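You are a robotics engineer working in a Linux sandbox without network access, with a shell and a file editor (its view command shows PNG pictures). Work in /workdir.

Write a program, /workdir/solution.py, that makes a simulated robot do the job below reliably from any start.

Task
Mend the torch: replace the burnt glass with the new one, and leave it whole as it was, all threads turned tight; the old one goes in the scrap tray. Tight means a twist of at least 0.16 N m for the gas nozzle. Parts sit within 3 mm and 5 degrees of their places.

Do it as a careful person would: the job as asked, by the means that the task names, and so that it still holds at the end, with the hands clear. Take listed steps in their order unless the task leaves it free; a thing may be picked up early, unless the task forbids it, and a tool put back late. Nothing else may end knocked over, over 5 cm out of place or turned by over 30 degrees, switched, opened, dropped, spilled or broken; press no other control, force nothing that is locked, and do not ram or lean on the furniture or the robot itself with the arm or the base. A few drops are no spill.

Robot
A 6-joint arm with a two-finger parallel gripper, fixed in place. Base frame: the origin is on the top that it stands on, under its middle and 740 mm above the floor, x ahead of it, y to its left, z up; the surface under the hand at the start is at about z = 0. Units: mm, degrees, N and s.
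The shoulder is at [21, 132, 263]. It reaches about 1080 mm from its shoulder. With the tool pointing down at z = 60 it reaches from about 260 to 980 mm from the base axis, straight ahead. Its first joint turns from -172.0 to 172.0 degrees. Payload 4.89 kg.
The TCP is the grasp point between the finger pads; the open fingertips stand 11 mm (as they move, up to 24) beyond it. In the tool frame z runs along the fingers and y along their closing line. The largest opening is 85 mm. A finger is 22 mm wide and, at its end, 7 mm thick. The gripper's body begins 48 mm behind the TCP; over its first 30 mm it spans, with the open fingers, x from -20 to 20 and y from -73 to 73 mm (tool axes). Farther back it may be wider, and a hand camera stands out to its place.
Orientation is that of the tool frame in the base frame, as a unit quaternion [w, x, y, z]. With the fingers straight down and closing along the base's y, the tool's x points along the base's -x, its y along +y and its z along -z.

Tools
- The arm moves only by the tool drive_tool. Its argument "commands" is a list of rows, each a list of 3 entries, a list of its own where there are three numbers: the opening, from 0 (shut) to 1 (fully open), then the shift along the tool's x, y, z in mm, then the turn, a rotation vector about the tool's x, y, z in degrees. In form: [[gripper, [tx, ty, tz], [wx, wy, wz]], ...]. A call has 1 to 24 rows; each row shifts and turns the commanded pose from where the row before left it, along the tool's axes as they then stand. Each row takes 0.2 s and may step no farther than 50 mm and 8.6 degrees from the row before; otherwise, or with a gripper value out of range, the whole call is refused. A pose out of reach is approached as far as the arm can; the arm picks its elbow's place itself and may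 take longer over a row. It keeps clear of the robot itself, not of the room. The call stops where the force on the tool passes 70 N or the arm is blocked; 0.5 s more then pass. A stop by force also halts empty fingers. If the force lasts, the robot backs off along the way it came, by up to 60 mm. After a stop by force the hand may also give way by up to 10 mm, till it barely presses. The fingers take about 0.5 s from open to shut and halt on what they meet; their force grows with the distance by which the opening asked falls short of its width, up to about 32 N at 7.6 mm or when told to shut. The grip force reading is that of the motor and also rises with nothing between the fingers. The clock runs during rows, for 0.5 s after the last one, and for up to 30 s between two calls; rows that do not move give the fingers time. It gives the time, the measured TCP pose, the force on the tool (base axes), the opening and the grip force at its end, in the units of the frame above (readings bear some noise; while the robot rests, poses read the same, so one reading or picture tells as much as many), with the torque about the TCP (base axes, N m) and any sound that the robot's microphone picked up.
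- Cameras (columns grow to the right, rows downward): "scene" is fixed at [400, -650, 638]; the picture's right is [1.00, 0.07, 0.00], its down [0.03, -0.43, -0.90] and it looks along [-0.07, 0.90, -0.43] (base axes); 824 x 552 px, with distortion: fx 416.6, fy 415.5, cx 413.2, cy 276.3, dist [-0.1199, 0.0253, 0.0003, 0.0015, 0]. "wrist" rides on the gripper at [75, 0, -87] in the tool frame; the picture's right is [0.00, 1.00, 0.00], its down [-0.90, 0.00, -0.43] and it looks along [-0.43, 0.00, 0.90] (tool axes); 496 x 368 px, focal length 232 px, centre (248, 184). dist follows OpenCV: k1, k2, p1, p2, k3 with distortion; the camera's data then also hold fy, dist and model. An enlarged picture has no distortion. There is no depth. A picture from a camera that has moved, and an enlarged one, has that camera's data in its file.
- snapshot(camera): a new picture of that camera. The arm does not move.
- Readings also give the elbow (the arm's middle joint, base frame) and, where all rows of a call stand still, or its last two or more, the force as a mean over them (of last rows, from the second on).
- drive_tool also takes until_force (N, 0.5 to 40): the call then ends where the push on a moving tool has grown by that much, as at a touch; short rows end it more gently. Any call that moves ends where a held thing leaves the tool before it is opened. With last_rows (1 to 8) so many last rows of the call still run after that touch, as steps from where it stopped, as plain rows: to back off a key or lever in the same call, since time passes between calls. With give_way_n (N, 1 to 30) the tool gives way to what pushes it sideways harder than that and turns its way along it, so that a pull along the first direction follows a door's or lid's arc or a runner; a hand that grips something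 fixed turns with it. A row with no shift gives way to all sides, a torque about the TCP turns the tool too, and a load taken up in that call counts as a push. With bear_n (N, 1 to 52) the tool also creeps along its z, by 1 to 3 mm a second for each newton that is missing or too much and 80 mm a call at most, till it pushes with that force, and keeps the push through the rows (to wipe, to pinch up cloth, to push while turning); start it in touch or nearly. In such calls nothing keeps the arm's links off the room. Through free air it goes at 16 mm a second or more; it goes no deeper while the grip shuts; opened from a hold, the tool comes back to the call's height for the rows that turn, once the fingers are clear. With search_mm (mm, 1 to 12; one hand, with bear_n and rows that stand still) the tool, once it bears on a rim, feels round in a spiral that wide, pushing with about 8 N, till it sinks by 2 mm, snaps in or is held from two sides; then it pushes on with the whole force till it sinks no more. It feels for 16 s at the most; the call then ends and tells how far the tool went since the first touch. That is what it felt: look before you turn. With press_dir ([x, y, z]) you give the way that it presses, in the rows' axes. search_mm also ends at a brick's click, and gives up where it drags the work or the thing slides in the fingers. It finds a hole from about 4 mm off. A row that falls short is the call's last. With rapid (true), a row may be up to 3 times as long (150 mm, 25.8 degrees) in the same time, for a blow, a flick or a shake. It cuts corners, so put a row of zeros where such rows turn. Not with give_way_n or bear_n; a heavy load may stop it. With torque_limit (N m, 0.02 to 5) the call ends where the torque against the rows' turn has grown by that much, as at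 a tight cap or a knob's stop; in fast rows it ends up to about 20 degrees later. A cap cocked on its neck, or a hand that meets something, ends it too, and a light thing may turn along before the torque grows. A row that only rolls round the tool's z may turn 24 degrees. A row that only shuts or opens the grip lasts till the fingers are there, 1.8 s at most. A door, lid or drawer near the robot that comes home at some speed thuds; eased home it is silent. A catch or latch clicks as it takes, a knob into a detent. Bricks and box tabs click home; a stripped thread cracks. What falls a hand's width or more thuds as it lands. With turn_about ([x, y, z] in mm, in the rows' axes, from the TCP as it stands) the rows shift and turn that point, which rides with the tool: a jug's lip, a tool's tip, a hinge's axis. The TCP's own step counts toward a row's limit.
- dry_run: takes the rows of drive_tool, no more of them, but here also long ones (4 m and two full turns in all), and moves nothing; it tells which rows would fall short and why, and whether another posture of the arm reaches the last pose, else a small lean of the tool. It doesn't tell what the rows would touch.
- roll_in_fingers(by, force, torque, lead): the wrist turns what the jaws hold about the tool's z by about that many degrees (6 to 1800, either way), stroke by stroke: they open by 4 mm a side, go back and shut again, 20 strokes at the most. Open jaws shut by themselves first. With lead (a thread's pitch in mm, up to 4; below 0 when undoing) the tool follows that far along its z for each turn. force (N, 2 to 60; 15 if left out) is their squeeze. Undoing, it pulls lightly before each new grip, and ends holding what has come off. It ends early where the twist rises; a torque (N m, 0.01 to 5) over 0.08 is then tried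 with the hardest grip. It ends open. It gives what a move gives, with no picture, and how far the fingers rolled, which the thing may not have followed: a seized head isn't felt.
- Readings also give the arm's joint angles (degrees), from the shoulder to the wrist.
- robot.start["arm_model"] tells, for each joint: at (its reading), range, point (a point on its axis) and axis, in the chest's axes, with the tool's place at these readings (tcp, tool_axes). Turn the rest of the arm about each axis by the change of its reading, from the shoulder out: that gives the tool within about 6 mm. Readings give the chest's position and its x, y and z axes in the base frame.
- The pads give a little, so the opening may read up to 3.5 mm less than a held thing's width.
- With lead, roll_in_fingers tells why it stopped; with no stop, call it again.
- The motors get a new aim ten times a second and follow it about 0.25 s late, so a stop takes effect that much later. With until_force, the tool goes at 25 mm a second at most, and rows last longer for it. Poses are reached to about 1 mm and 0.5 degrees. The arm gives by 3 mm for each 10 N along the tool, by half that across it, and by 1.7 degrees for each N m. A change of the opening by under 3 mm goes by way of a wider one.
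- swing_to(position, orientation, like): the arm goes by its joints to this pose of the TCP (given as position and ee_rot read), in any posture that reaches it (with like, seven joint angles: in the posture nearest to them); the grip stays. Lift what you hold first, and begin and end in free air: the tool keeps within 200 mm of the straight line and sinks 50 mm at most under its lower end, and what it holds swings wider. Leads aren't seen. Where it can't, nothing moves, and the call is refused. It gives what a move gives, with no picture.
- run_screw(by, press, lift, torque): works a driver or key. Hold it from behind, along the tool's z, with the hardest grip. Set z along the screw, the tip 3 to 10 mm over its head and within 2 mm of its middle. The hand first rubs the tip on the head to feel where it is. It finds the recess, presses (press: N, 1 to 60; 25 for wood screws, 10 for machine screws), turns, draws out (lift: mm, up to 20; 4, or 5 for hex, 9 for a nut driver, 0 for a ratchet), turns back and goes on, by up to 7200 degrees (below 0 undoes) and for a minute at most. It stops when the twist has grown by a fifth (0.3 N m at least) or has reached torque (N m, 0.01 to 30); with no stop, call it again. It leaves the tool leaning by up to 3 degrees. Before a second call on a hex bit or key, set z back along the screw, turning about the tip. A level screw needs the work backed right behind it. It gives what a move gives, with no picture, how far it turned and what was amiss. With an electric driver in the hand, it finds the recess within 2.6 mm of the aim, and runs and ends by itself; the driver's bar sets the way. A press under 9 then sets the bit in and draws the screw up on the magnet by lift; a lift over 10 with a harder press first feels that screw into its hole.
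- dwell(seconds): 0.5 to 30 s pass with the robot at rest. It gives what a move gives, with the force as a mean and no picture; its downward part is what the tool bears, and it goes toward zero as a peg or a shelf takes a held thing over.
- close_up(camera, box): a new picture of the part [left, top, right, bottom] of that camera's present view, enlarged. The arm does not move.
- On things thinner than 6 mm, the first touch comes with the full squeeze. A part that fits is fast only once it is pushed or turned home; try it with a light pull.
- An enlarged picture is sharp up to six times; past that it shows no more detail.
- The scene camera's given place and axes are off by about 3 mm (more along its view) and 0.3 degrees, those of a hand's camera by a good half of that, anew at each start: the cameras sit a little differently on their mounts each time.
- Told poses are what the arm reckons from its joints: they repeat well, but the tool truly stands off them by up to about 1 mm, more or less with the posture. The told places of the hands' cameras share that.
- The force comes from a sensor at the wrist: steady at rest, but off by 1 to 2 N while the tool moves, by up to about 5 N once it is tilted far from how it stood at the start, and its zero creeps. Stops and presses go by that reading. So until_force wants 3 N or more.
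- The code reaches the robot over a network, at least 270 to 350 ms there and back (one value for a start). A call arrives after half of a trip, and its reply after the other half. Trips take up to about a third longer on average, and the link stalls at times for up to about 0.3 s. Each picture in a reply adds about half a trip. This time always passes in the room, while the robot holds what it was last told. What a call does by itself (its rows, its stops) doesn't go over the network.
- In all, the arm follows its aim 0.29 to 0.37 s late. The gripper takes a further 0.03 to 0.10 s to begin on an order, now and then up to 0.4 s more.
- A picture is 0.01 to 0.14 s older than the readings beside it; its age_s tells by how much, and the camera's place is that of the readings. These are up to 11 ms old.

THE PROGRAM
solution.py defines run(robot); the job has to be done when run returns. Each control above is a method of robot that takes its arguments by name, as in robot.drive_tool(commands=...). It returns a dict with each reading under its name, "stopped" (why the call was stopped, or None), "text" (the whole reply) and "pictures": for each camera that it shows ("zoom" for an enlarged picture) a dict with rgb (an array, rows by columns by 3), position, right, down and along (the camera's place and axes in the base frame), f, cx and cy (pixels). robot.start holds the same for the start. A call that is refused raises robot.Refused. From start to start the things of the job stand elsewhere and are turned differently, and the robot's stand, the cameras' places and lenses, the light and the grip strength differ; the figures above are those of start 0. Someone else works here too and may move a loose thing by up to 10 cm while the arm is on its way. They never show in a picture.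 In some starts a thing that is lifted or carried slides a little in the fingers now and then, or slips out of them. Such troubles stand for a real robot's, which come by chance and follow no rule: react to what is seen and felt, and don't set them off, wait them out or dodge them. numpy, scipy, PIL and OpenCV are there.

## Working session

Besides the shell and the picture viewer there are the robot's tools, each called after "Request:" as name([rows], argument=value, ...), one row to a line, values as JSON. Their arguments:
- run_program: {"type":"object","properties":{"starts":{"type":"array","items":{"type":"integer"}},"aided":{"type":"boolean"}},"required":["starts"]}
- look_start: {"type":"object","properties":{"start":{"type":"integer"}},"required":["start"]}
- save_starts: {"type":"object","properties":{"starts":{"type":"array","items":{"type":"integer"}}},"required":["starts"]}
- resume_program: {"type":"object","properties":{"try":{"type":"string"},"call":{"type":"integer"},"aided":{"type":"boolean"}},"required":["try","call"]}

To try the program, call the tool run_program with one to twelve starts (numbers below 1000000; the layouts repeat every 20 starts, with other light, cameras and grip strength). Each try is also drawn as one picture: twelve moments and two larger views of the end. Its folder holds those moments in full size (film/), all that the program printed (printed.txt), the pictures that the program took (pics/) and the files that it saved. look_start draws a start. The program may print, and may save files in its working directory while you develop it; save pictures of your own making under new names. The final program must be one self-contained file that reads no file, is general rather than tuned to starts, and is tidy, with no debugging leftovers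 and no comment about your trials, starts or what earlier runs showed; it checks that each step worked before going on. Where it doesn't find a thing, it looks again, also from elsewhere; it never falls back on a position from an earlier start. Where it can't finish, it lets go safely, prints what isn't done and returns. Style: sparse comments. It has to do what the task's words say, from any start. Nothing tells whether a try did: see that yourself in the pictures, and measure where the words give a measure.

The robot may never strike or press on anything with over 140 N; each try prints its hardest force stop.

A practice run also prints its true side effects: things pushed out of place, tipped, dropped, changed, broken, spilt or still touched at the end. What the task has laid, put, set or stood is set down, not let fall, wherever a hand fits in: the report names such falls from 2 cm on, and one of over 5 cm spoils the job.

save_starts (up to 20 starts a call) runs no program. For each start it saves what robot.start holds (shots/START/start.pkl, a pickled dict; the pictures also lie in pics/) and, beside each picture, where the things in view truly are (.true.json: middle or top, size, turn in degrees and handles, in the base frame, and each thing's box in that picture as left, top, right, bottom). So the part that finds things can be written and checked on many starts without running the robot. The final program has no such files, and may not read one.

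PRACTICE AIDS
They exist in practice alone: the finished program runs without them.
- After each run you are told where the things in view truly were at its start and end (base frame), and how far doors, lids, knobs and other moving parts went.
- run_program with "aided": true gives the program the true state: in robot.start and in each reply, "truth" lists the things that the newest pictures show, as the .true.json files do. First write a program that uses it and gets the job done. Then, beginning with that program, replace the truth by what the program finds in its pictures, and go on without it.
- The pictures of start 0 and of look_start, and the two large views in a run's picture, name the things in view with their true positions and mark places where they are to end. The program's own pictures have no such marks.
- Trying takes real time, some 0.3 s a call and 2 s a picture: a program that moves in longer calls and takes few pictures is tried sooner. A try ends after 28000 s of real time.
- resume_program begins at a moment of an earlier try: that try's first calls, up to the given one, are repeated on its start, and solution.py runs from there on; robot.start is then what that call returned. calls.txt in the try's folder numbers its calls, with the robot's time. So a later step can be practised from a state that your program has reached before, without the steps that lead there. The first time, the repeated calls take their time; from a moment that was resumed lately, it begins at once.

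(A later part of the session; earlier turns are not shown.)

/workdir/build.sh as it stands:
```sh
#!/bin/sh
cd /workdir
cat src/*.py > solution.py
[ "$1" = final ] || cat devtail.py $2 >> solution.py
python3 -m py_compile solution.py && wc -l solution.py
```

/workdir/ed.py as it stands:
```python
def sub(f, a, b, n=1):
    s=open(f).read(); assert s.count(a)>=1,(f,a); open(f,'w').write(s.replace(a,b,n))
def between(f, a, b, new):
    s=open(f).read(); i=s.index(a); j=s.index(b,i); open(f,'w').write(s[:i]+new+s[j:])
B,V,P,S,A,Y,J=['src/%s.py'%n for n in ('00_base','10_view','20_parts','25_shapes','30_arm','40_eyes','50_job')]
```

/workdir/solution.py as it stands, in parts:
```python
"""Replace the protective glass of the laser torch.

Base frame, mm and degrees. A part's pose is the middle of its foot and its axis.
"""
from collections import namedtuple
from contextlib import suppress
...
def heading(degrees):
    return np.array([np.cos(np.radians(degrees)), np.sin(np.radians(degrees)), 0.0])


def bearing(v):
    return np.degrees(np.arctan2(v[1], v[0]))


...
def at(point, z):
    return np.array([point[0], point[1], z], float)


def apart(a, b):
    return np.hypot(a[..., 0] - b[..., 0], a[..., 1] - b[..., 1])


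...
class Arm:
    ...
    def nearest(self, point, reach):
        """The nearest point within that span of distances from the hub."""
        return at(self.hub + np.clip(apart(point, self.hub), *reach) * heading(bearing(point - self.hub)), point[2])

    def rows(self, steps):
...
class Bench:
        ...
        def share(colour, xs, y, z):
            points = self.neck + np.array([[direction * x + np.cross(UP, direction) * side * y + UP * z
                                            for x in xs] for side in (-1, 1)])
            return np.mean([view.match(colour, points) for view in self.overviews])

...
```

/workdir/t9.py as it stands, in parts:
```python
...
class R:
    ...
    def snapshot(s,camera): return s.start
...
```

```bash
cd /workdir && ./build.sh final && awk 'length>115{print FILENAME": "FNR": "length}' solution.py; grep -n '#' solution.py | grep -v '^[0-9]*:# ---' | cut -c1-150; python3 - <<'EOF'
import ast,re
s=open('/workdir/solution.py').read(); t=ast.parse(s)
names=[n.name for n in ast.walk(t) if isinstance(n,(ast.FunctionDef,ast.ClassDef))]
names+=[x.id for n in t.body if isinstance(n,ast.Assign) for y in n.targets for x in ast.walk(y) if isinstance(x,ast.Name)]
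print('unused:',[n for n in names if len(re.findall(r'\b'+n+r'\b',s))<2])
maps=re.findall(r'(?:maps\[|        )"([a-z ]+)"(?:\] =|:)',s); print('maps used once:',[m for m in maps if s.count('"%s"'%m)<2])
print(re.findall(r'open\(|pickle|truth|FORCED|import .*',s))
EOF
sed -n '/^class Bench/,/^class Job/p' solution.py | sed -n '75,260p'
```

```text
1384 solution.py
solution.py: 578: 116
solution.py: 821: 117
19:HIGH = 320          # the fingers clear everything on the bench
20:OVER = 200          # the fingers clear the whole torch
21:NEAR = 60           # close looks are taken from this far behind a grasp
26:TIGHT = 0.3         # N m
27:THREAD = 4.7        # how far the nozzle sinks as it is screwed on
30:# The torch as blocks, measured from its neck: first and last x, half width, top.
523:        self.part = self.grasp = None       # what is held, and its pose in the tool's axes
524:        self.width = None                   # the opening at which it is held
525:        self.doubt = 0.0                    # how much lower it may hang than is known
746:        self.neck = None        # where the torch's axis meets the table
750:        self.known = {}         # where each part was last seen or left
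751:        self.mishaps = []       # poses of the hand at which something went wrong
876:        if part is GAS_RING:        # brass that showed while the ring was still covered is something else
888:        if part is BURNT_GLASS:     # red on red: it is the only detail on the tray's floor
905:            if part in (NEW_GLASS, BURNT_GLASS) and axis[2] < 0:    # their ends are alike
907:            if abs(axis[2]) > 0.9:      # which way up can only be told from close by
994:            end_on = 1.5 * (6 < pitch(axis) % 180 < 45)     # the camera would look along the axis
1264:        if under and not self.sits(under):      # covered, or knocked out by a fall
unused: ['run']
maps used once: []
['import namedtuple', 'import suppress', 'import chain', 'import cv2', 'import numpy as np', 'import ndimage', 'import least_squares', 'import Rotation']
        def share(colour, xs, y, z):
            points = self.neck + np.array([[direction * x + np.cross(UP, direction) * side * y + UP * z
                                            for x in xs] for side in (-1, 1)])
            return np.mean([view.match(colour, points) for view in self.overviews])

        edge = range(60, 200, 10)
        return share("blue", range(40, 90, 10), 20, 68) + share("table", edge, 60, 10) - share("table", edge, 50, 10)

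    def torch_heights(self, points, margin):
        x = (points - self.neck) @ self.lengthwise
        y = np.abs((points - self.neck) @ np.cross(UP, self.lengthwise))
        tops = [top * (x > first - margin) * (x < last + margin) * (y < half + margin)
                for first, last, half, top in TORCH]
        return np.max(tops + [NECK_TOP * (apart(points, self.neck) < NECK_RADIUS + margin)], 0)

    def heights(self, points, margin, part):
        """The height of the torch, the tray and all parts but this one near each point."""
        depth = self.tray.depth(points)
        tops = [self.torch_heights(points, margin), TRAY_FLOOR * (depth > 0),
                TRAY_RIM * (np.abs(depth - 2) < 3 + margin)]
        for other, pose in self.known.items():
            if other is not part:
                middle = other.middle(pose)
                tops.append((middle[2] + other.height / 2) * (apart(points, middle) < other.radius + margin))
        return np.max(tops, 0)

    def travel(self, target, rotation, height, guard=None):
        """Go across at that height, or high up if the way leads by some large thing or unseen ground."""
        points = grid(self.neck, 900, 10)
        flat = np.max([view.match(colour, points) for view in self.overviews for colour in ("table", "red")], 0)
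        large = ndimage.binary_opening((flat < 0.5) & (self.torch_heights(points, 30) == 0), np.ones((11, 11)))
        way = np.array([point for point, _ in self.arm.path(target, rotation, 20)])
        room = apart(way[:, None], points[large]).min(1, initial=np.inf)
        wanted = np.clip(np.minimum(apart(way, way[0]), apart(way, way[-1])) / 2, 0, 70)
        self.arm.travel(target, rotation, HIGH if (room < wanted).any() else height, guard)

    def lookouts(self, colour, sizes, near):
        """Places from which to look for a thing with a patch of that colour and size."""
        def patches(views):
            found = [blob.centre for view in views for blob in view.blobs(colour, 10)
                     if sizes[0] < blob.sides[1] < sizes[1] and self.arm.reaches(blob.centre, -40)
                     and table_round([view], blob.centre, blob.sides[1] / 2 + 55) > 0.25]
            return sorted(found, key=lambda point: apart(point, self.neck if near is None else near))[:8]

        def places():
            yield from patches(self.overviews) if near is None else [near]
            scene = self.eyes.scene()
            yield from patches([scene])
            yield self.neck
            yield from self.sweep(self.overviews + [scene], self.neck)

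        visited = []
        for place in places():
            if all(apart(place, other) > 50 for other in visited):
                visited.append(place)
                yield place

    def plausible(self, part, pose, view):
        low, middle = part.lowest(pose), part.middle(pose)
        if self.neck is None:
            return abs(low - part.seat) < 15 and not toppled(pose)
        if part is GAS_RING:        # brass that showed while the ring was still covered is something else
            sight = np.array([[view.on_plane(view.project(middle), z) for z in range(0, 70, 5)]])
            if np.mean([overview.match("brass", sight) for overview in self.overviews], 0).max() > 0.4:
                return False
        return self.torch_heights(middle, -5) - 18 < low < self.heights(middle, part.radius, part) + 22

    def pick_out(self, part, view, near):
        """The part's rough pose, if it is one of the patches of its colour in this view."""
        size = 2 * part.radius
        points = [blob.centre for blob in view.blobs(part.hue, part.height / 2)
                  if 7.5 < blob.sides[1] < 2.2 * size and self.arm.reaches(blob.centre, -60)
                  and table_round([view], blob.centre, 120) > 0.15]
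        if part is BURNT_GLASS:     # red on red: it is the only detail on the tray's floor
            floor = grid(self.tray.centre, 70, 2) + UP * 22
            detail = np.abs(ndimage.gaussian_laplace(view.match("dark", floor), 0.7))
            detail = ndimage.gaussian_filter(detail * (self.tray.depth(floor) > 13), 5)
            points = [p for p in points if self.tray.depth(p) < -12] + list(peaks(floor, detail, 9, 2))
        fits = []
        for point in sorted(points, key=lambda point: apart(point, near))[:5]:
            close = self.eyes.close(point, 2.2 * size)
            guesses = list(part.guesses(close, point))
            rough = sorted((part.fit(close, pose, 5) for pose in guesses), key=merit)
            fits.append(part.best_fit(close, guesses[:2] + [fit.pose for fit in rough[-3:]], 3,
                                      allowed=lambda pose: self.plausible(part, pose, close)))
            if merit(fits[-1]) > 0.65:
                break
        fit = max(fits, key=merit, default=None)
        if fit and is_good(fit):
            middle, axis = part.middle(fit.pose), fit.pose.axis
            if part in (NEW_GLASS, BURNT_GLASS) and axis[2] < 0:    # their ends are alike
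                axis = -axis
            if abs(axis[2]) > 0.9:      # which way up can only be told from close by
                axis, middle = UP, view.on_plane(view.project(middle), max(middle[2], part.height / 2))
            return part.posed(middle, axis)

    def find(self, part):
        """Bring the hand close over the part, turned for grasping it. Returns its pose."""
        last = self.known.get(part)
        pose = last and self.in_torch(last) and self.inspect_torch(part, last)
        if pose:
            return pose
        for lookout in self.lookouts(part.hue, (10, 70), last and part.middle(last)):
            for _ in range(3):
                view = self.look_from(lookout)
                pose = self.pick_out(part, view, lookout)
                if pose is None:
                    break
                lookout = part.middle(pose)
                pose = self.is_over(lookout, 30) and self.close_in(part, pose, view)
                if pose:
                    return pose
        raise Trouble(f"the {part.name} is nowhere to be seen")

    def close_in(self, part, pose, view):
        """Look at the part from behind the best grasp, till the pose and the grasp agree."""
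        either_way = part is GAS_RING
        for _ in range(3):
            rough, pose = pose, self.inspect(part, pose, self.best_grasp(part, pose, view), either_way)
            if pose is None:
                self.note_mishap()
            if pose is None or angle(pose.axis, rough.axis) < 5:
                break
            either_way = either_way and self.eyes.last.end_on(pose)
        return pose

    def inspect(self, part, pose, rotation, either_way=False):
        guard = None if self.in_torch(pose) else 10
        self.travel(part.grasp_point(pose, rotation) - NEAR * rotation[:, 2], rotation, OVER, guard)
        pose = self.eyes.measure(part, pose, 4, either_way=either_way)
        if pose:
            self.known[part] = pose
        return pose

    def inspect_torch(self, part, pose):
        """Look for the part on the torch's neck, from a second side if need be."""
        for rotation in self.torch_grasps()[:2]:
            seen = self.inspect(part, pose, rotation)
            if seen:
                return seen

    def torch_grasps(self):
        rotations = [self.arm.upright(self.neck, wrist) for wrist in (0, 60, -60)]
        return sorted(rotations, key=lambda rotation: self.failures(self.neck, rotation))

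    def note_mishap(self):
        self.mishaps.append((self.arm.position, self.arm.aim))

    def failures(self, point, rotation):
        """How often it has gone wrong with the hand in about that pose."""
        return sum(apart(place, point) < 70 and np.linalg.norm(turn_vector(aim.T @ rotation)) < 20
                   for place, aim in self.mishaps)

    def bare(self, points, part):
        """How surely each point of the table is free of anything but that part."""
        seen = np.max([view.match("table", points) for view in self.overviews], 0)
        return seen * (self.heights(points, 8, part) == 0)

    def risk(self, part, pose, rotation, views):
        """How much speaks against having the hand round the part in this rotation."""
        arm, target, back = self.arm, part.grasp_point(pose, rotation), -rotation[:, 2]
        points = target + hand_shape(part) @ rotation.T
        way = np.array([points + back * distance for distance in (0, NEAR / 2, NEAR)])
        tight, loose = ((self.heights(way, margin, part) - way[..., 2]).max() for margin in (1, 7))
        risk = np.interp(tight, (-1, 1, 60), (0, 12, 30)) + 1.5 * ramp(loose, -1, 3)
        ground = np.array([points, target + 1.8 * (points - target)]) * [1, 1, 0]
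        accounted = (self.heights(ground, 12, part) > 0) | (apart(ground, part.middle(pose)) < part.radius + 12)
        risk += 0.1 * np.sum(~accounted * (1 - np.max([view.match("table", ground) for view in views], 0)))
        risk += 10 * ramp(apart(target + back * arm.tool, arm.hub), 300, 280)
        risk += 100 * (abs(arm.wrist_for(target, rotation)) > 168)
        return risk + 4 * self.failures(target, rotation)

    def best_grasp(self, part, pose, view):
        """The rotation of the hand that keeps clear and leaves the least righting to do."""
        def cost(rotation):
            axis = rotation.T @ pose.axis
            left = angle(turn([0, righting(axis), 0]) @ axis, -UP)
            work = (part is not BURNT_GLASS) * (3 * ramp(angle(axis, -UP), 0, 14) + left / 25)
            effort = angle(rotation[:, 2], -UP) / 50 + abs(self.arm.wrist_for(pose.foot, rotation)) / 150
            end_on = 1.5 * (6 < pitch(axis) % 180 < 45)     # the camera would look along the axis
            return work + effort + end_on + self.risk(part, pose, rotation, [view] + self.overviews)

        if self.in_torch(pose):
            return self.torch_grasps()[0]
        rotations = sorted(part.grasps(pose), key=cost)[:60]
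        return next((r for r in rotations if self.arm.can_approach(part.grasp_point(pose, r), r)), rotations[0])
```

```bash
cd /workdir && sed -n '578p' solution.py && cat > e5.py <<'EOF'
from ed import *
sub(A,'''        return at(self.hub + np.clip(apart(point, self.hub), *reach) * heading(bearing(point - self.hub)), point[2])
''','''        distance = np.clip(apart(point, self.hub), *reach)
        return at(self.hub + distance * heading(bearing(point - self.hub)), point[2])
''')
sub(J,'''        return share("blue", range(40, 90, 10), 20, 68) + share("table", edge, 60, 10) - share("table", edge, 50, 10)
''','''        plate = share("table", edge, 60, 10) - share("table", edge, 50, 10)
        return plate + share("blue", range(40, 90, 10), 20, 68)
''')
sub(B,'''"""Replace the protective glass of the laser torch.

''','''"""Replace the protective glass of the laser torch.

The gas nozzle, the gas ring and the burnt glass come off in turn; the new glass, the ring and
the nozzle go back on. Each part is found by fitting its shape to the hand camera's pictures.
''')
EOF
python3 e5.py && ./build.sh final && cp solution.py final_v1.py && head -8 solution.py && tail -8 solution.py
```

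```text
        return at(self.hub + np.clip(apart(point, self.hub), *reach) * heading(bearing(point - self.hub)), point[2])
1388 solution.py
"""Replace the protective glass of the laser torch.

The gas nozzle, the gas ring and the burnt glass come off in turn; the new glass, the ring and
the nozzle go back on. Each part is found by fitting its shape to the hand camera's pictures.
Base frame, mm and degrees. A part's pose is the middle of its foot and its axis.
"""
from collections import namedtuple
from contextlib import suppress
                    self.let_go()


def run(robot):
    job = Job(robot)
    undone = job.mend()
    job.withdraw()
    print("Not done: " + "; ".join(undone) + "." if undone else "The torch is mended.")
```

Request:
run_program(starts=[1000,1001,1002,1003,1004,1005,1006,1007,1008,1009,1010,1011])

```text
start 1000: the program ran to its end; ended at 466 s after 216 calls; force stops 0; side effects: none; picture: runs/033_start1000/film.png
truly, at the start (base frame, mm): new glass middle [322.0, 162.0, 9.0], turned -28.0 degrees; gas nozzle middle [570.0, 205.0, 116.0], turned 0.0 degrees; scrap top [928.0, 248.0, 4.0], turned -28.0 degrees; leaflet middle [577.0, 426.0, 133.0], turned 0.0 degrees
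truly, at the end (base frame, mm): gas nozzle middle [570.0, 205.0, 116.0], turned 40.0 degrees; burnt glass middle [916.0, 245.0, 13.0], turned -1.0 degrees; scrap top [928.0, 248.0, 4.0], turned -28.0 degrees; leaflet middle [577.0, 426.0, 133.0], turned 0.0 degrees
The torch is mended.

start 1001: the program ran to its end; ended at 473 s after 212 calls; force stops 0; side effects: none; picture: runs/033_start1001/film.png
truly, at the start (base frame, mm): new glass middle [367.0, 184.0, 9.0], turned -123.0 degrees; gas nozzle middle [470.0, 205.0, 116.0], turned 0.0 degrees; scrap top [786.0, 230.0, 4.0], turned -27.0 degrees
truly, at the end (base frame, mm): gas nozzle middle [470.0, 205.0, 116.0], turned 24.0 degrees; burnt glass middle [785.0, 230.0, 13.0], turned -5.0 degrees; scrap top [786.0, 230.0, 4.0], turned -27.0 degrees; leaflet middle [410.0, 539.0, 133.0], turned -11.0 degrees; scrap tray middle [786.0, 230.0, 13.0], turned -27.0 degrees
The torch is mended.

start 1002: the program ran to its end; ended at 475 s after 202 calls; force stops 0; side effects: none; picture: runs/033_start1002/film.png
truly, at the start (base frame, mm): new glass middle [625.0, 66.0, 9.0], turned -172.0 degrees; gas nozzle middle [470.0, 205.0, 116.0], turned 0.0 degrees; scrap top [774.0, 171.0, 4.0], turned -17.0 degrees; leaflet middle [372.0, 504.0, 133.0], turned -12.0 degrees
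truly, at the end (base frame, mm): gas nozzle middle [470.0, 205.0, 116.0], turned 24.0 degrees; burnt glass middle [774.0, 171.0, 13.0], turned -7.0 degrees; scrap top [774.0, 171.0, 4.0], turned -17.0 degrees; leaflet middle [372.0, 504.0, 133.0], turned -12.0 degrees; scrap tray middle [774.0, 171.0, 13.0], turned -17.0 degrees
The torch is mended.

start 1003: the program ran to its end; ended at 487 s after 212 calls; force stops 0; side effects: none; picture: runs/033_start1003/film.png
truly, at the start (base frame, mm): new glass middle [545.0, 105.0, 9.0], turned 9.0 degrees; gas nozzle middle [520.0, 205.0, 116.0], turned 0.0 degrees; scrap top [844.0, 222.0, 4.0], turned -13.0 degrees
truly, at the end (base frame, mm): gas nozzle middle [520.0, 205.0, 116.0], turned 24.0 degrees; burnt glass middle [844.0, 223.0, 13.0], turned -3.0 degrees; scrap top [844.0, 222.0, 4.0], turned -13.0 degrees; leaflet middle [508.0, 490.0, 133.0], turned 18.0 degrees
The torch is mended.

start 1004: the program ran to its end; ended at 462 s after 208 calls; force stops 0; side effects: none; picture: runs/033_start1004/film.png
truly, at the start (base frame, mm): new glass middle [305.0, 134.0, 9.0], turned -101.0 degrees; gas nozzle middle [570.0, 255.0, 116.0], turned 0.0 degrees; scrap top [890.0, 303.0, 4.0], turned 33.0 degrees
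truly, at the end (base frame, mm): gas nozzle middle [570.0, 255.0, 116.0], turned 31.0 degrees; burnt glass middle [889.0, 302.0, 13.0], turned -2.0 degrees; scrap top [890.0, 303.0, 4.0], turned 33.0 degrees; leaflet middle [541.0, 583.0, 133.0], turned 11.0 degrees
The torch is mended.

start 1005: the program ran to its end; ended at 491 s after 220 calls; force stops 0; side effects: none; picture: runs/033_start1005/film.png
truly, at the start (base frame, mm): new glass middle [484.0, 0.0, 9.0], turned -106.0 degrees; gas nozzle middle [470.0, 155.0, 116.0], turned 0.0 degrees; scrap top [746.0, 335.0, 4.0], turned 0.0 degrees; leaflet middle [372.0, 431.0, 133.0], turned 7.0 degrees; swab carton middle [-20.0, 540.0, 23.0], turned 7.0 degrees
truly, at the end (base frame, mm): gas nozzle middle [470.0, 155.0, 116.0], turned 58.0 degrees; burnt glass middle [746.0, 334.0, 13.0], turned 13.0 degrees; scrap top [746.0, 335.0, 4.0], turned 0.0 degrees; leaflet middle [372.0, 431.0, 133.0], turned 7.0 degrees
The torch is mended.

start 1006: the program ran to its end; ended at 457 s after 207 calls; force stops 0; side effects: none; picture: runs/033_start1006/film.png
truly, at the start (base frame, mm): new glass middle [298.0, 332.0, 9.0], turned -41.0 degrees; gas nozzle middle [470.0, 155.0, 116.0], turned 0.0 degrees; scrap top [779.0, 284.0, 4.0], turned -18.0 degrees; scrap tray middle [779.0, 284.0, 13.0], turned -18.0 degrees
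truly, at the end (base frame, mm): gas nozzle middle [470.0, 155.0, 116.0], turned 24.0 degrees; burnt glass middle [779.0, 284.0, 13.0], turned 8.0 degrees; scrap top [779.0, 284.0, 4.0], turned -18.0 degrees; leaflet middle [492.0, 495.0, 133.0], turned 6.0 degrees
The torch is mended.

start 1007: the program ran to its end; ended at 481 s after 212 calls; force stops 0; side effects: none; picture: runs/033_start1007/film.png
truly, at the start (base frame, mm): new glass middle [213.0, 299.0, 13.0], turned -54.0 degrees; gas nozzle middle [420.0, 255.0, 116.0], turned 0.0 degrees; scrap top [745.0, 199.0, 4.0], turned -11.0 degrees
truly, at the end (base frame, mm): gas nozzle middle [420.0, 255.0, 116.0], turned 25.0 degrees; burnt glass middle [745.0, 199.0, 13.0], turned -12.0 degrees; scrap top [745.0, 199.0, 4.0], turned -11.0 degrees; leaflet middle [340.0, 535.0, 133.0], turned 15.0 degrees
The torch is mended.

start 1008: the program ran to its end; ended at 522 s after 234 calls; force stops 0; side effects: none; picture: runs/033_start1008/film.png
truly, at the start (base frame, mm): new glass middle [438.0, 397.0, 9.0], turned 56.0 degrees; gas nozzle middle [570.0, 255.0, 116.0], turned 0.0 degrees; scrap top [901.0, 369.0, 4.0], turned 30.0 degrees; swab carton middle [80.0, 640.0, 23.0], turned 7.0 degrees
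truly, at the end (base frame, mm): gas nozzle middle [570.0, 255.0, 116.0], turned 30.0 degrees; burnt glass middle [891.0, 364.0, 13.0], turned 2.0 degrees; scrap top [901.0, 369.0, 4.0], turned 30.0 degrees; leaflet middle [581.0, 606.0, 133.0], turned -7.0 degrees
While taking off the gas ring: the brass gas ring slipped out of the fingers.
The torch is mended.

start 1009: the program ran to its end; ended at 494 s after 228 calls; force stops 0; side effects: none; picture: runs/033_start1009/film.png
truly, at the start (base frame, mm): new glass middle [508.0, 60.0, 9.0], turned 119.0 degrees; gas nozzle middle [420.0, 255.0, 116.0], turned 0.0 degrees; scrap top [723.0, 338.0, 4.0], turned -6.0 degrees; leaflet middle [344.0, 536.0, 133.0], turned -11.0 degrees
truly, at the end (base frame, mm): gas nozzle middle [420.0, 255.0, 116.0], turned 32.0 degrees; burnt glass middle [724.0, 338.0, 13.0], turned 1.0 degrees; scrap top [723.0, 338.0, 4.0], turned -6.0 degrees; leaflet middle [344.0, 536.0, 133.0], turned -11.0 degrees; scrap tray middle [723.0, 338.0, 13.0], turned -6.0 degrees
While fitting the gas ring: the brass gas ring slipped out of the fingers.
The torch is mended.

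start 1010: the program ran to its end; ended at 478 s after 227 calls; force stops 0; side effects: none; picture: runs/033_start1010/film.png
truly, at the start (base frame, mm): new glass middle [406.0, 332.0, 9.0], turned -40.0 degrees; gas nozzle middle [520.0, 255.0, 116.0], turned 0.0 degrees; scrap top [843.0, 253.0, 4.0], turned 31.0 degrees; leaflet middle [522.0, 493.0, 133.0], turned 2.0 degrees
truly, at the end (base frame, mm): gas nozzle middle [520.0, 255.0, 116.0], turned 31.0 degrees; burnt glass middle [842.0, 253.0, 13.0], turned -6.0 degrees; scrap top [843.0, 253.0, 4.0], turned 31.0 degrees; leaflet middle [522.0, 493.0, 133.0], turned 2.0 degrees
While fitting the gas ring: the brass gas ring slipped out of the fingers.
The torch is mended.

start 1011: the program ran to its end; ended at 451 s after 208 calls; force stops 0; side effects: none; picture: runs/033_start1011/film.png
truly, at the start (base frame, mm): new glass middle [884.0, -181.0, 9.0], turned 162.0 degrees; gas nozzle middle [630.0, -255.0, 116.0], turned 180.0 degrees; scrap top [321.0, -288.0, 4.0], turned -179.0 degrees
truly, at the end (base frame, mm): gas nozzle middle [630.0, -255.0, 116.0], turned -119.0 degrees; burnt glass middle [322.0, -288.0, 13.0], turned 149.0 degrees; scrap top [321.0, -288.0, 4.0], turned -179.0 degrees; leaflet middle [632.0, -593.0, 133.0], turned 173.0 degrees; scrap tray middle [321.0, -288.0, 13.0], turned -179.0 degrees
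The torch is mended.
```

View /workdir/runs/033_start1009/film.png

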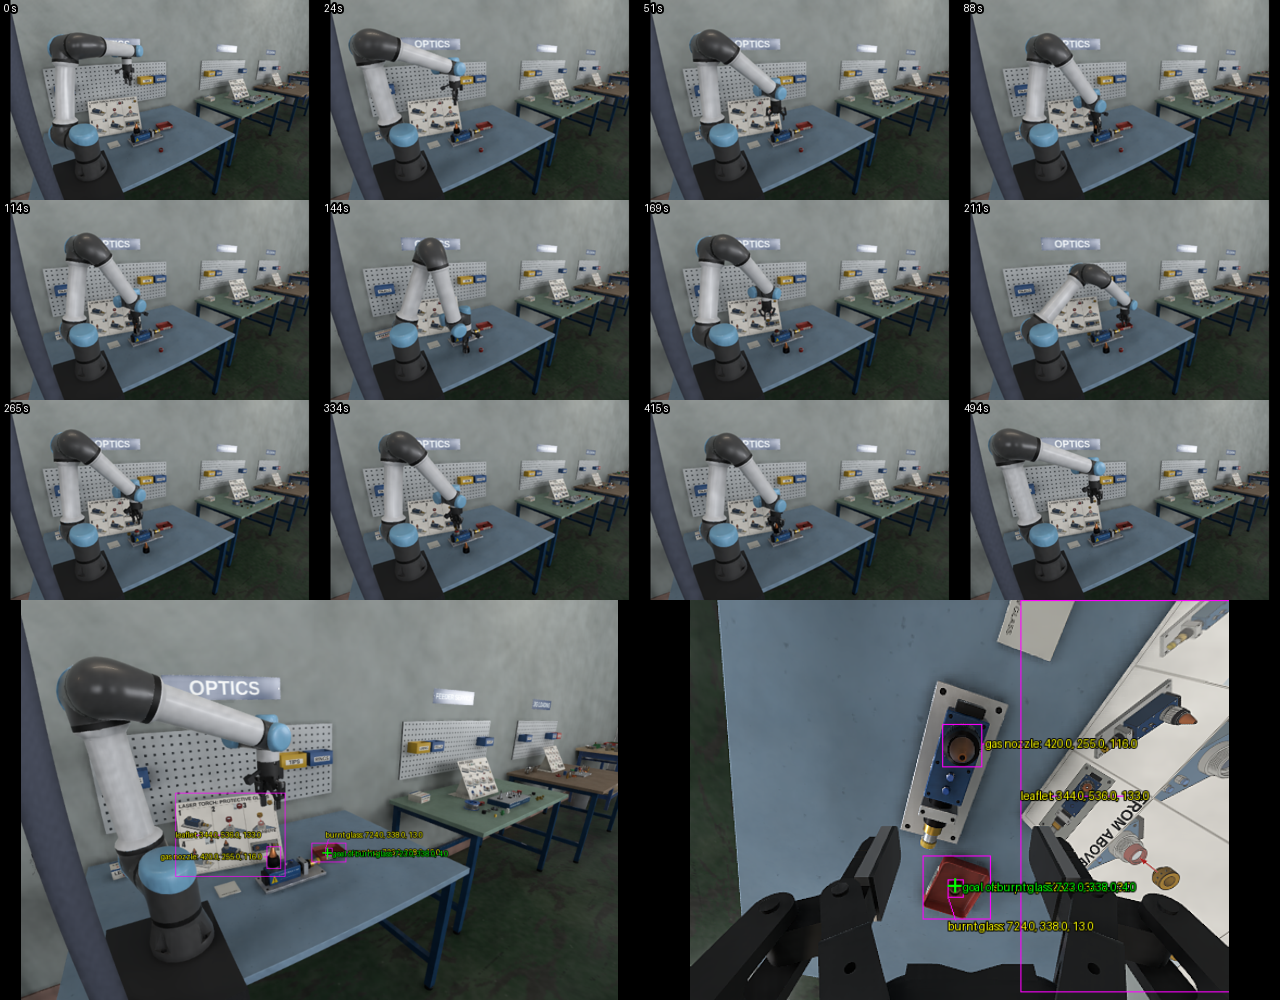

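```bash
cd /workdir && for f in runs/03[12]_start*/log.txt; do grep "torque_limit': 0.3" $f | tail -1 | sed "s/.*Tz \([-0-9.]*\) w [0-9.]* \(.\{0,48\}\).*/\1 \2/" ; done | awk '{printf "%s(%s) ", $1, $5}'; echo; ls runs/033_start1009/pics | wc -l; ls runs/033_start1009/pics | tail -8; tail -12 runs/033_start1009/calls.txt
```

```text
-0.09(14':) 0.04(17':) -0.29(14':) -0.12(15':) -0.23(13':) -0.05(15':) -0.21(16':) -0.29(15':) -0.03(17':) -0.29(20':) -0.09(14':) -0.24(16':) -0.21(16':) -0.15(19':) -0.22(19':) -0.1(11':) -0.28(14':) -0.12(19':) -0.29(20':) 
120
221_zoom.json
221_zoom.png
227_zoom.json
227_zoom.png
229_zoom.json
229_zoom.png
267_zoom.json
267_zoom.png
217 469.3 s drive_tool
218 471.5 s drive_tool
219 476.1 s drive_tool
220 477.6 s drive_tool
221 479.0 s drive_tool
222 481.2 s drive_tool
223 487.0 s drive_tool
224 488.6 s drive_tool
225 490.3 s drive_tool
226 490.6 s close_up
227 492.5 s drive_tool
228 494.3 s drive_tool
```

```bash
cd /workdir && for r in 031_start78 031_start81 031_start92 032_start101 031_start88; do echo == $r; grep -B5 -A1 "torque_limit': 0.3" runs/$r/log.txt | tail -7 | sed 's/\[[^]]*\] j7/j7/' | cut -c1-330 | grep -v 'close_on\|regrip/grip'; done
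```

```text
== 031_start78
269 604.4 attempt/fit_in/screw_on/roll 24 {'torque_limit': 0.07} j7 -65.1 F [0.8, -0.3, -0.2] Tz -0.09 w 46.8 {'stopped in row 12': 'the torque grew by the amount asked; the commanded pose is now the measured one'} STOP stopped in row 12: the torque grew by the amount asked; the commanded 
271 607.6 fit_in/screw_on/regrip/roll 3  j7 -20.1 F [0.1, 0.3, -0.2] Tz 0.0 w 65.1  
273 616.2 attempt/fit_in/screw_on/roll 23 {'torque_limit': 0.3} j7 -1.1 F [0.3, 0.2, -0.2] Tz -0.09 w 48.4 {'stopped in row 14': 'the torque grew by the amount asked; the commanded pose is now the measured one'} STOP stopped in row 14: the torque grew by the amount asked; the commanded 
274 617.8 attempt/fit_in/let_go/grip 2  j7 -1.4 F [-0.1, -0.3, -0.1] Tz 0.0 w 64.4  
== 031_start81
239 528.7 attempt/fit_in/screw_on/roll 24 {'torque_limit': 0.07} j7 -61.8 F [0.0, 0.3, 1.2] Tz -0.09 w 47.9 {'stopped in row 13': 'the torque grew by the amount asked; the commanded pose is now the measured one'} STOP stopped in row 13: the torque grew by the amount asked; the commanded 
241 531.8 fit_in/screw_on/regrip/roll 2  j7 -20.0 F [0.4, 0.7, 0.8] Tz 0.01 w 65.3  
243 540.3 attempt/fit_in/screw_on/roll 23 {'torque_limit': 0.3} j7 1.0 F [-0.2, 0.2, 0.5] Tz 0.04 w 46.9 {'stopped in row 17': 'the torque grew by the amount asked; the commanded pose is now the measured one'} STOP stopped in row 17: the torque grew by the amount asked; the commanded 
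244 541.8 attempt/fit_in/let_go/grip 2  j7 1.0 F [0.2, 0.2, -0.1] Tz 0.01 w 65.3  
== 031_start92
263 589.3 attempt/fit_in/screw_on/roll 24 {'torque_limit': 0.07} j7 -55.4 F [-0.2, 0.0, 0.8] Tz -0.12 w 48.3 {'stopped in row 14': 'the torque grew by the amount asked; the commanded pose is now the measured one'} STOP stopped in row 14: the torque grew by the amount asked; the commanded 
265 592.4 fit_in/screw_on/regrip/roll 2  j7 -20.1 F [0.0, -0.6, 0.2] Tz 0.02 w 65.5  
267 602.1 attempt/fit_in/screw_on/roll 23 {'torque_limit': 0.3} j7 -0.5 F [-0.1, -0.2, 0.1] Tz -0.05 w 46.8 {'stopped in row 15': 'the torque grew by the amount asked; the commanded pose is now the measured one'} STOP stopped in row 15: the torque grew by the amount asked; the commanded 
268 603.8 attempt/fit_in/let_go/grip 2  j7 -0.5 F [-0.1, -0.5, -0.1] Tz 0.0 w 65.1  
== 032_start101
240 500.3 attempt/fit_in/screw_on/roll 24 {'torque_limit': 0.07} j7 -60.8 F [-0.6, 0.0, 0.1] Tz -0.11 w 48.0 {'stopped in row 12': 'the torque grew by the amount asked; the commanded pose is now the measured one'} STOP stopped in row 12: the torque grew by the amount asked; the commanded 
242 503.2 fit_in/screw_on/regrip/roll 2  j7 -20.1 F [-0.1, 0.1, 0.5] Tz -0.02 w 65.6  
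244 511.4 attempt/fit_in/screw_on/roll 23 {'torque_limit': 0.3} j7 -0.9 F [-0.3, 0.5, 0.5] Tz -0.09 w 47.2 {'stopped in row 14': 'the torque grew by the amount asked; the commanded pose is now the measured one'} STOP stopped in row 14: the torque grew by the amount asked; the commanded 
245 512.9 attempt/fit_in/let_go/grip 2  j7 -0.9 F [0.0, 0.3, 0.3] Tz -0.01 w 64.3  
== 031_start88
306 662.6 attempt/fit_in/screw_on/roll 24 {'torque_limit': 0.07} j7 -58.6 F [-1.2, 0.9, 0.7] Tz -0.08 w 48.1 {'stopped in row 14': 'the torque grew by the amount asked; the commanded pose is now the measured one'} STOP stopped in row 14: the torque grew by the amount asked; the commanded 
308 665.6 fit_in/screw_on/regrip/roll 2  j7 -19.7 F [-1.3, 0.9, 0.8] Tz 0.02 w 65.2  
310 673.8 attempt/fit_in/screw_on/roll 23 {'torque_limit': 0.3} j7 -1.5 F [-1.3, 1.0, 0.7] Tz -0.29 w 48.4 {'stopped in row 14': 'the torque grew by the amount asked; the commanded pose is now the measured one'} STOP stopped in row 14: the torque grew by the amount asked; the commanded 
311 675.4 attempt/fit_in/let_go/grip 2  j7 -2.0 F [-1.2, 0.9, 0.7] Tz 0.01 w 65.5  
```

```bash
cd /workdir && tail -7 runs/033_start1005/calls.txt && tail -7 runs/033_start1011/calls.txt && cat > solution.py <<'EOF'
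def run(robot):
    Z = [0, 0, 0]
    def yaw():
        t = [x for x in robot.snapshot(camera="wrist").get("truth", []) if x["name"] == "gas nozzle"]
        return t[0]["yaw"] if t else None
    robot.drive_tool(commands=[[0.76, Z, Z]] * 2)
    print("left at yaw", yaw(), robot.start["position"])
    robot.drive_tool(commands=[[0, Z, Z]] * 2)
    for i in range(12):
        r = robot.drive_tool(commands=[[0, Z, [0, 0, 0.4]], [0, Z, Z], [0, Z, Z]])
        print("j7", r["joint angles"][-1], "Tz", r["wrist_torque"][-1], "yaw", yaw())
    robot.drive_tool(commands=[[0.76, Z, Z]] * 2)
EOF
```

```text
214 477.7 s drive_tool
215 483.4 s drive_tool
216 485.0 s drive_tool
217 486.6 s drive_tool
218 486.9 s close_up
219 488.9 s drive_tool
220 490.7 s drive_tool
202 438.4 s drive_tool
203 443.7 s drive_tool
204 445.3 s drive_tool
205 446.9 s drive_tool
206 447.2 s close_up
207 449.1 s drive_tool
208 450.9 s drive_tool
```

Request:
resume_program(try="033_start1005", call=216, aided=true)

```text
start 1005: the program ran to its end; ended at 515 s after 28 calls; force stops 0; side effects: none; picture: runs/034_start1005/film.png
truly, at the start (base frame, mm): new glass middle [484.0, 0.0, 9.0], turned -106.0 degrees; gas nozzle middle [470.0, 155.0, 116.0], turned 0.0 degrees; scrap top [746.0, 335.0, 4.0], turned 0.0 degrees; leaflet middle [372.0, 431.0, 133.0], turned 7.0 degrees; swab carton middle [-20.0, 540.0, 23.0], turned 7.0 degrees
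truly, at the end (base frame, mm): gas nozzle middle [470.0, 155.0, 116.0], turned 54.0 degrees; burnt glass middle [746.0, 334.0, 13.0], turned 13.0 degrees; scrap top [746.0, 335.0, 4.0], turned 0.0 degrees; leaflet middle [372.0, 431.0, 133.0], turned 7.0 degrees; scrap tray middle [746.0, 335.0, 13.0], turned 0.0 degrees
left at yaw 58.0 [470.4, 155.0, 110.7]
j7 -2.6 Tz 0.28 yaw 58.0
j7 -2.6 Tz 0.26 yaw 58.0
j7 -2.1 Tz 0.31 yaw 57.0
j7 -1.6 Tz 0.29 yaw 57.0
j7 -1.1 Tz 0.3 yaw 56.0
j7 -0.7 Tz 0.29 yaw 56.0
j7 -0.6 Tz 0.29 yaw 56.0
j7 -0.1 Tz 0.3 yaw 55.0
j7 0.4 Tz 0.29 yaw 55.0
j7 0.8 Tz 0.3 yaw 54.0
j7 1.3 Tz 0.3 yaw 54.0
j7 1.4 Tz 0.29 yaw 54.0
```

Request:
resume_program(try="033_start1011", call=204, aided=true)

```text
start 1011: the program ran to its end; ended at 475 s after 28 calls; force stops 0; side effects: none; picture: runs/035_start1011/film.png
truly, at the start (base frame, mm): new glass middle [884.0, -181.0, 9.0], turned 162.0 degrees; gas nozzle middle [630.0, -255.0, 116.0], turned 180.0 degrees; scrap top [321.0, -288.0, 4.0], turned -179.0 degrees
truly, at the end (base frame, mm): gas nozzle middle [630.0, -255.0, 116.0], turned -123.0 degrees; burnt glass middle [322.0, -288.0, 13.0], turned 149.0 degrees; scrap top [321.0, -288.0, 4.0], turned -179.0 degrees; scrap tray middle [321.0, -288.0, 13.0], turned -179.0 degrees; leaflet middle [632.0, -593.0, 133.0], turned 173.0 degrees
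left at yaw -119.0 [630.0, -255.0, 108.8]
j7 -5.6 Tz 0.01 yaw -119.0
j7 -5.5 Tz 0.27 yaw -119.0
j7 -5.0 Tz 0.31 yaw -119.0
j7 -4.5 Tz 0.3 yaw -120.0
j7 -4.5 Tz 0.3 yaw -120.0
j7 -4.0 Tz 0.31 yaw -120.0
j7 -3.5 Tz 0.31 yaw -121.0
j7 -3.0 Tz 0.31 yaw -121.0
j7 -2.5 Tz 0.32 yaw -122.0
j7 -2.4 Tz 0.29 yaw -122.0
j7 -1.9 Tz 0.31 yaw -122.0
j7 -1.4 Tz 0.31 yaw -123.0
```

```bash
cd /workdir && cp final_v1.py solution.py && cmp solution.py runs/033_start1000/solution.py && echo restored
```

```text
restored
```

Request:
run_program(starts=[1012,1013,1014,1015,1016,1017,1018,1019,52731,83415,90219,47113])

```text
start 1012: the program ran to its end; ended at 531 s after 246 calls; force stops 0; side effects: none; picture: runs/036_start1012/film.png
truly, at the start (base frame, mm): new glass middle [549.0, 399.0, 9.0], turned -83.0 degrees; gas nozzle middle [570.0, 255.0, 116.0], turned 0.0 degrees; scrap top [865.0, 406.0, 4.0], turned -17.0 degrees; leaflet middle [513.0, 576.0, 133.0], turned -1.0 degrees
truly, at the end (base frame, mm): gas nozzle middle [570.0, 255.0, 116.0], turned 19.0 degrees; burnt glass middle [855.0, 401.0, 13.0], turned 4.0 degrees; scrap top [865.0, 406.0, 4.0], turned -17.0 degrees; leaflet middle [513.0, 576.0, 133.0], turned -1.0 degrees
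While screwing the gas nozzle tight: the gas nozzle slipped out of the fingers.
While screwing the gas nozzle tight: the gas nozzle slipped out of the fingers.
The torch is mended.

start 1013: the program ran to its end; ended at 450 s after 213 calls; force stops 0; side effects: none; picture: runs/036_start1013/film.png
truly, at the start (base frame, mm): new glass middle [428.0, -300.0, 9.0], turned 128.0 degrees; gas nozzle middle [583.0, -223.0, 116.0], turned -45.0 degrees; scrap top [794.0, -413.0, 4.0], turned -47.0 degrees; leaflet middle [661.0, 14.0, 133.0], turned -39.0 degrees
truly, at the end (base frame, mm): gas nozzle middle [583.0, -223.0, 116.0], turned -21.0 degrees; burnt glass middle [794.0, -413.0, 13.0], turned -47.0 degrees; scrap top [794.0, -413.0, 4.0], turned -47.0 degrees; leaflet middle [661.0, 14.0, 133.0], turned -39.0 degrees; scrap tray middle [794.0, -413.0, 13.0], turned -47.0 degrees
The torch is mended.

start 1014: the program ran to its end; ended at 475 s after 217 calls; force stops 0; side effects: none; picture: runs/036_start1014/film.png
truly, at the start (base frame, mm): new glass middle [257.0, 295.0, 9.0], turned -49.0 degrees; gas nozzle middle [370.0, 155.0, 116.0], turned 0.0 degrees; scrap top [660.0, 85.0, 4.0], turned -31.0 degrees
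truly, at the end (base frame, mm): gas nozzle middle [370.0, 155.0, 116.0], turned -59.0 degrees; burnt glass middle [659.0, 85.0, 13.0], turned -9.0 degrees; scrap top [660.0, 85.0, 4.0], turned -31.0 degrees; scrap tray middle [660.0, 85.0, 13.0], turned -31.0 degrees; leaflet middle [455.0, 518.0, 133.0], turned 12.0 degrees
The torch is mended.

start 1015: the program ran to its end; ended at 1116 s after 641 calls; force stops 0; side effects: none; picture: runs/036_start1015/film.png
truly, at the start (base frame, mm): new glass middle [278.0, -259.0, 9.0], turned 49.0 degrees; gas nozzle middle [255.0, -570.0, 116.0], turned -90.0 degrees; scrap top [278.0, -924.0, 4.0], turned -91.0 degrees; leaflet middle [480.0, -515.0, 133.0], turned -95.0 degrees
truly, at the end (base frame, mm): gas nozzle middle [255.0, -570.0, 116.0], turned -59.0 degrees; burnt glass middle [276.0, -924.0, 13.0], turned -91.0 degrees; scrap top [278.0, -924.0, 4.0], turned -91.0 degrees; leaflet middle [480.0, -515.0, 133.0], turned -95.0 degrees
While taking off the gas ring: the brass gas ring slipped out of the fingers.
While taking off the gas ring: the brass gas ring slipped out of the fingers.
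While taking off the gas ring: the brass gas ring isn't between the fingers.
While taking off the gas ring: the brass gas ring slipped out of the fingers.
While taking off the gas ring: the brass gas ring slipped out of the fingers.
While fitting the new glass: the new glass slipped out of the fingers.
While fitting the gas ring: the brass gas ring slipped out of the fingers.
The torch is mended.

start 1016: the program ran to its end; ended at 532 s after 243 calls; force stops 0; side effects: none; picture: runs/036_start1016/film.png
truly, at the start (base frame, mm): new glass middle [305.0, 173.0, 12.0], turned -173.0 degrees; gas nozzle middle [520.0, 105.0, 116.0], turned 0.0 degrees; scrap top [796.0, 250.0, 4.0], turned -6.0 degrees
truly, at the end (base frame, mm): gas nozzle middle [520.0, 105.0, 116.0], turned 36.0 degrees; burnt glass middle [796.0, 250.0, 13.0], turned 20.0 degrees; scrap top [796.0, 250.0, 4.0], turned -6.0 degrees; leaflet middle [593.0, 464.0, 133.0], turned -9.0 degrees; scrap tray middle [796.0, 250.0, 13.0], turned -6.0 degrees
The torch is mended.

start 1017: the program ran to its end; ended at 461 s after 208 calls; force stops 0; side effects: none; picture: runs/036_start1017/film.png
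truly, at the start (base frame, mm): new glass middle [471.0, 27.0, 9.0], turned 103.0 degrees; gas nozzle middle [520.0, 205.0, 116.0], turned 0.0 degrees; scrap top [823.0, 259.0, 4.0], turned 3.0 degrees
truly, at the end (base frame, mm): gas nozzle middle [520.0, 205.0, 116.0], turned 26.0 degrees; burnt glass middle [824.0, 260.0, 13.0], turned -1.0 degrees; scrap top [823.0, 259.0, 4.0], turned 3.0 degrees; leaflet middle [542.0, 501.0, 133.0], turned 0.0 degrees; scrap tray middle [823.0, 259.0, 13.0], turned 3.0 degrees
The torch is mended.

start 1018: the program ran to its end; ended at 465 s after 205 calls; force stops 0; side effects: none; picture: runs/036_start1018/film.png
truly, at the start (base frame, mm): new glass middle [505.0, 80.0, 9.0], turned -111.0 degrees; gas nozzle middle [570.0, 205.0, 116.0], turned 0.0 degrees; scrap top [915.0, 293.0, 4.0], turned 7.0 degrees; leaflet middle [570.0, 514.0, 133.0], turned 1.0 degrees; swab carton middle [80.0, 590.0, 23.0], turned 7.0 degrees
truly, at the end (base frame, mm): gas nozzle middle [570.0, 205.0, 116.0], turned 29.0 degrees; burnt glass middle [904.0, 289.0, 13.0], turned 2.0 degrees; scrap top [915.0, 293.0, 4.0], turned 7.0 degrees; leaflet middle [570.0, 514.0, 133.0], turned 1.0 degrees
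The torch is mended.

start 1019: the program ran to its end; ended at 583 s after 264 calls; force stops 0; side effects: none; picture: runs/036_start1019/film.png
truly, at the start (base frame, mm): new glass middle [181.0, -888.0, 9.0], turned 41.0 degrees; gas nozzle middle [245.0, -630.0, 116.0], turned 90.0 degrees; scrap top [292.0, -303.0, 4.0], turned 104.0 degrees; leaflet middle [-102.0, -505.0, 133.0], turned 72.0 degrees
truly, at the end (base frame, mm): gas nozzle middle [245.0, -630.0, 116.0], turned -19.0 degrees; burnt glass middle [294.0, -303.0, 13.0], turned 102.0 degrees; scrap top [292.0, -303.0, 4.0], turned 104.0 degrees
While screwing the gas nozzle tight: the gas nozzle slipped out of the fingers.
The torch is mended.

start 52731: the program ran to its end; ended at 481 s after 227 calls; force stops 0; side effects: none; picture: runs/036_start52731/film.png
truly, at the start (base frame, mm): new glass middle [884.0, -181.0, 9.0], turned 162.0 degrees; gas nozzle middle [630.0, -255.0, 116.0], turned 180.0 degrees; scrap top [321.0, -288.0, 4.0], turned -179.0 degrees
truly, at the end (base frame, mm): gas nozzle middle [630.0, -255.0, 116.0], turned -118.0 degrees; burnt glass middle [322.0, -288.0, 13.0], turned 149.0 degrees; scrap top [321.0, -288.0, 4.0], turned -179.0 degrees; leaflet middle [632.0, -593.0, 133.0], turned 173.0 degrees; scrap tray middle [321.0, -288.0, 13.0], turned -179.0 degrees
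While fitting the gas ring: the brass gas ring slipped in the fingers.
While fitting the gas ring: the brass gas ring slipped out of the fingers.
The torch is mended.

start 83415: the program ran to its end; ended at 473 s after 215 calls; force stops 0; side effects: none; picture: runs/036_start83415/film.png
truly, at the start (base frame, mm): new glass middle [278.0, -259.0, 9.0], turned 49.0 degrees; gas nozzle middle [255.0, -570.0, 116.0], turned -90.0 degrees; scrap top [278.0, -925.0, 4.0], turned -91.0 degrees; leaflet middle [479.0, -516.0, 133.0], turned -95.0 degrees
truly, at the end (base frame, mm): gas nozzle middle [255.0, -570.0, 116.0], turned -63.0 degrees; burnt glass middle [276.0, -925.0, 13.0], turned -91.0 degrees; scrap top [278.0, -925.0, 4.0], turned -91.0 degrees; leaflet middle [479.0, -516.0, 133.0], turned -95.0 degrees
The torch is mended.

start 90219: the program ran to its end; ended at 503 s after 223 calls; force stops 0; side effects: none; picture: runs/036_start90219/film.png
truly, at the start (base frame, mm): new glass middle [181.0, -888.0, 9.0], turned 41.0 degrees; gas nozzle middle [245.0, -630.0, 116.0], turned 90.0 degrees; scrap top [292.0, -303.0, 4.0], turned 104.0 degrees; scrap tray middle [292.0, -303.0, 13.0], turned 104.0 degrees
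truly, at the end (base frame, mm): gas nozzle middle [245.0, -630.0, 116.0], turned 110.0 degrees; leaflet middle [-102.0, -505.0, 133.0], turned 72.0 degrees
The torch is mended.

start 47113: the program ran to its end; ended at 461 s after 213 calls; force stops 0; side effects: none; picture: runs/036_start47113/film.png
truly, at the start (base frame, mm): new glass middle [428.0, -300.0, 9.0], turned 128.0 degrees; gas nozzle middle [583.0, -223.0, 116.0], turned -45.0 degrees; scrap top [794.0, -413.0, 4.0], turned -47.0 degrees; leaflet middle [661.0, 14.0, 133.0], turned -39.0 degrees
truly, at the end (base frame, mm): gas nozzle middle [583.0, -223.0, 116.0], turned -20.0 degrees; burnt glass middle [794.0, -414.0, 13.0], turned -47.0 degrees; scrap top [794.0, -413.0, 4.0], turned -47.0 degrees; leaflet middle [661.0, 14.0, 133.0], turned -39.0 degrees; scrap tray middle [794.0, -413.0, 13.0], turned -47.0 degrees
The torch is mended.
```

```bash
cd /workdir && cmp solution.py final_v1.py && wc -l solution.py && ls runs | tail -30 && ls runs/036_start90219 runs/036_start90219/pics | head -100 && cat runs/036_start90219/printed.txt
```

```text
1388 solution.py
032_start94
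032_start95
032_start98
032_start99
033_start1000
033_start1001
033_start1002
033_start1003
033_start1004
033_start1005
033_start1006
033_start1007
033_start1008
033_start1009
033_start1010
033_start1011
034_start1005
035_start1011
036_start1012
036_start1013
036_start1014
036_start1015
036_start1016
036_start1017
036_start1018
036_start1019
036_start47113
036_start52731
036_start83415
036_start90219
runs/036_start90219:
calls.txt
film
film.png
pics
printed.txt
solution.py

runs/036_start90219/pics:
000_scene.json
000_scene.png
000_wrist.json
000_wrist.png
001_scene.json
001_scene.png
004_wrist.json
004_wrist.png
005_zoom.json
005_zoom.png
006_zoom.json
006_zoom.png
009_wrist.json
009_wrist.png
010_zoom.json
010_zoom.png
012_wrist.json
012_wrist.png
014_zoom.json
014_zoom.png
016_wrist.json
016_wrist.png
018_zoom.json
018_zoom.png
020_wrist.json
020_wrist.png
022_zoom.json
022_zoom.png
024_zoom.json
024_zoom.png
027_zoom.json
027_zoom.png
029_zoom.json
029_zoom.png
032_zoom.json
032_zoom.png
036_wrist.json
036_wrist.png
039_zoom.json
039_zoom.png
044_zoom.json
044_zoom.png
075_zoom.json
075_zoom.png
076_wrist.json
076_wrist.png
088_zoom.json
088_zoom.png
092_zoom.json
092_zoom.png
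099_zoom.json
099_zoom.png
101_wrist.json
101_wrist.png
111_zoom.json
111_zoom.png
116_zoom.json
116_zoom.png
121_wrist.json
121_wrist.png
122_zoom.json
122_zoom.png
134_wrist.json
134_wrist.png
136_wrist.json
136_wrist.png
137_zoom.json
137_zoom.png
139_wrist.json
139_wrist.png
141_zoom.json
141_zoom.png
146_zoom.json
146_zoom.png
149_zoom.json
149_zoom.png
155_zoom.json
155_zoom.png
157_zoom.json
157_zoom.png
161_zoom.json
161_zoom.png
163_zoom.json
163_zoom.png
167_wrist.json
167_wrist.png
168_zoom.json
168_zoom.png
172_zoom.json
172_zoom.png
176_zoom.json
The torch is mended.
```

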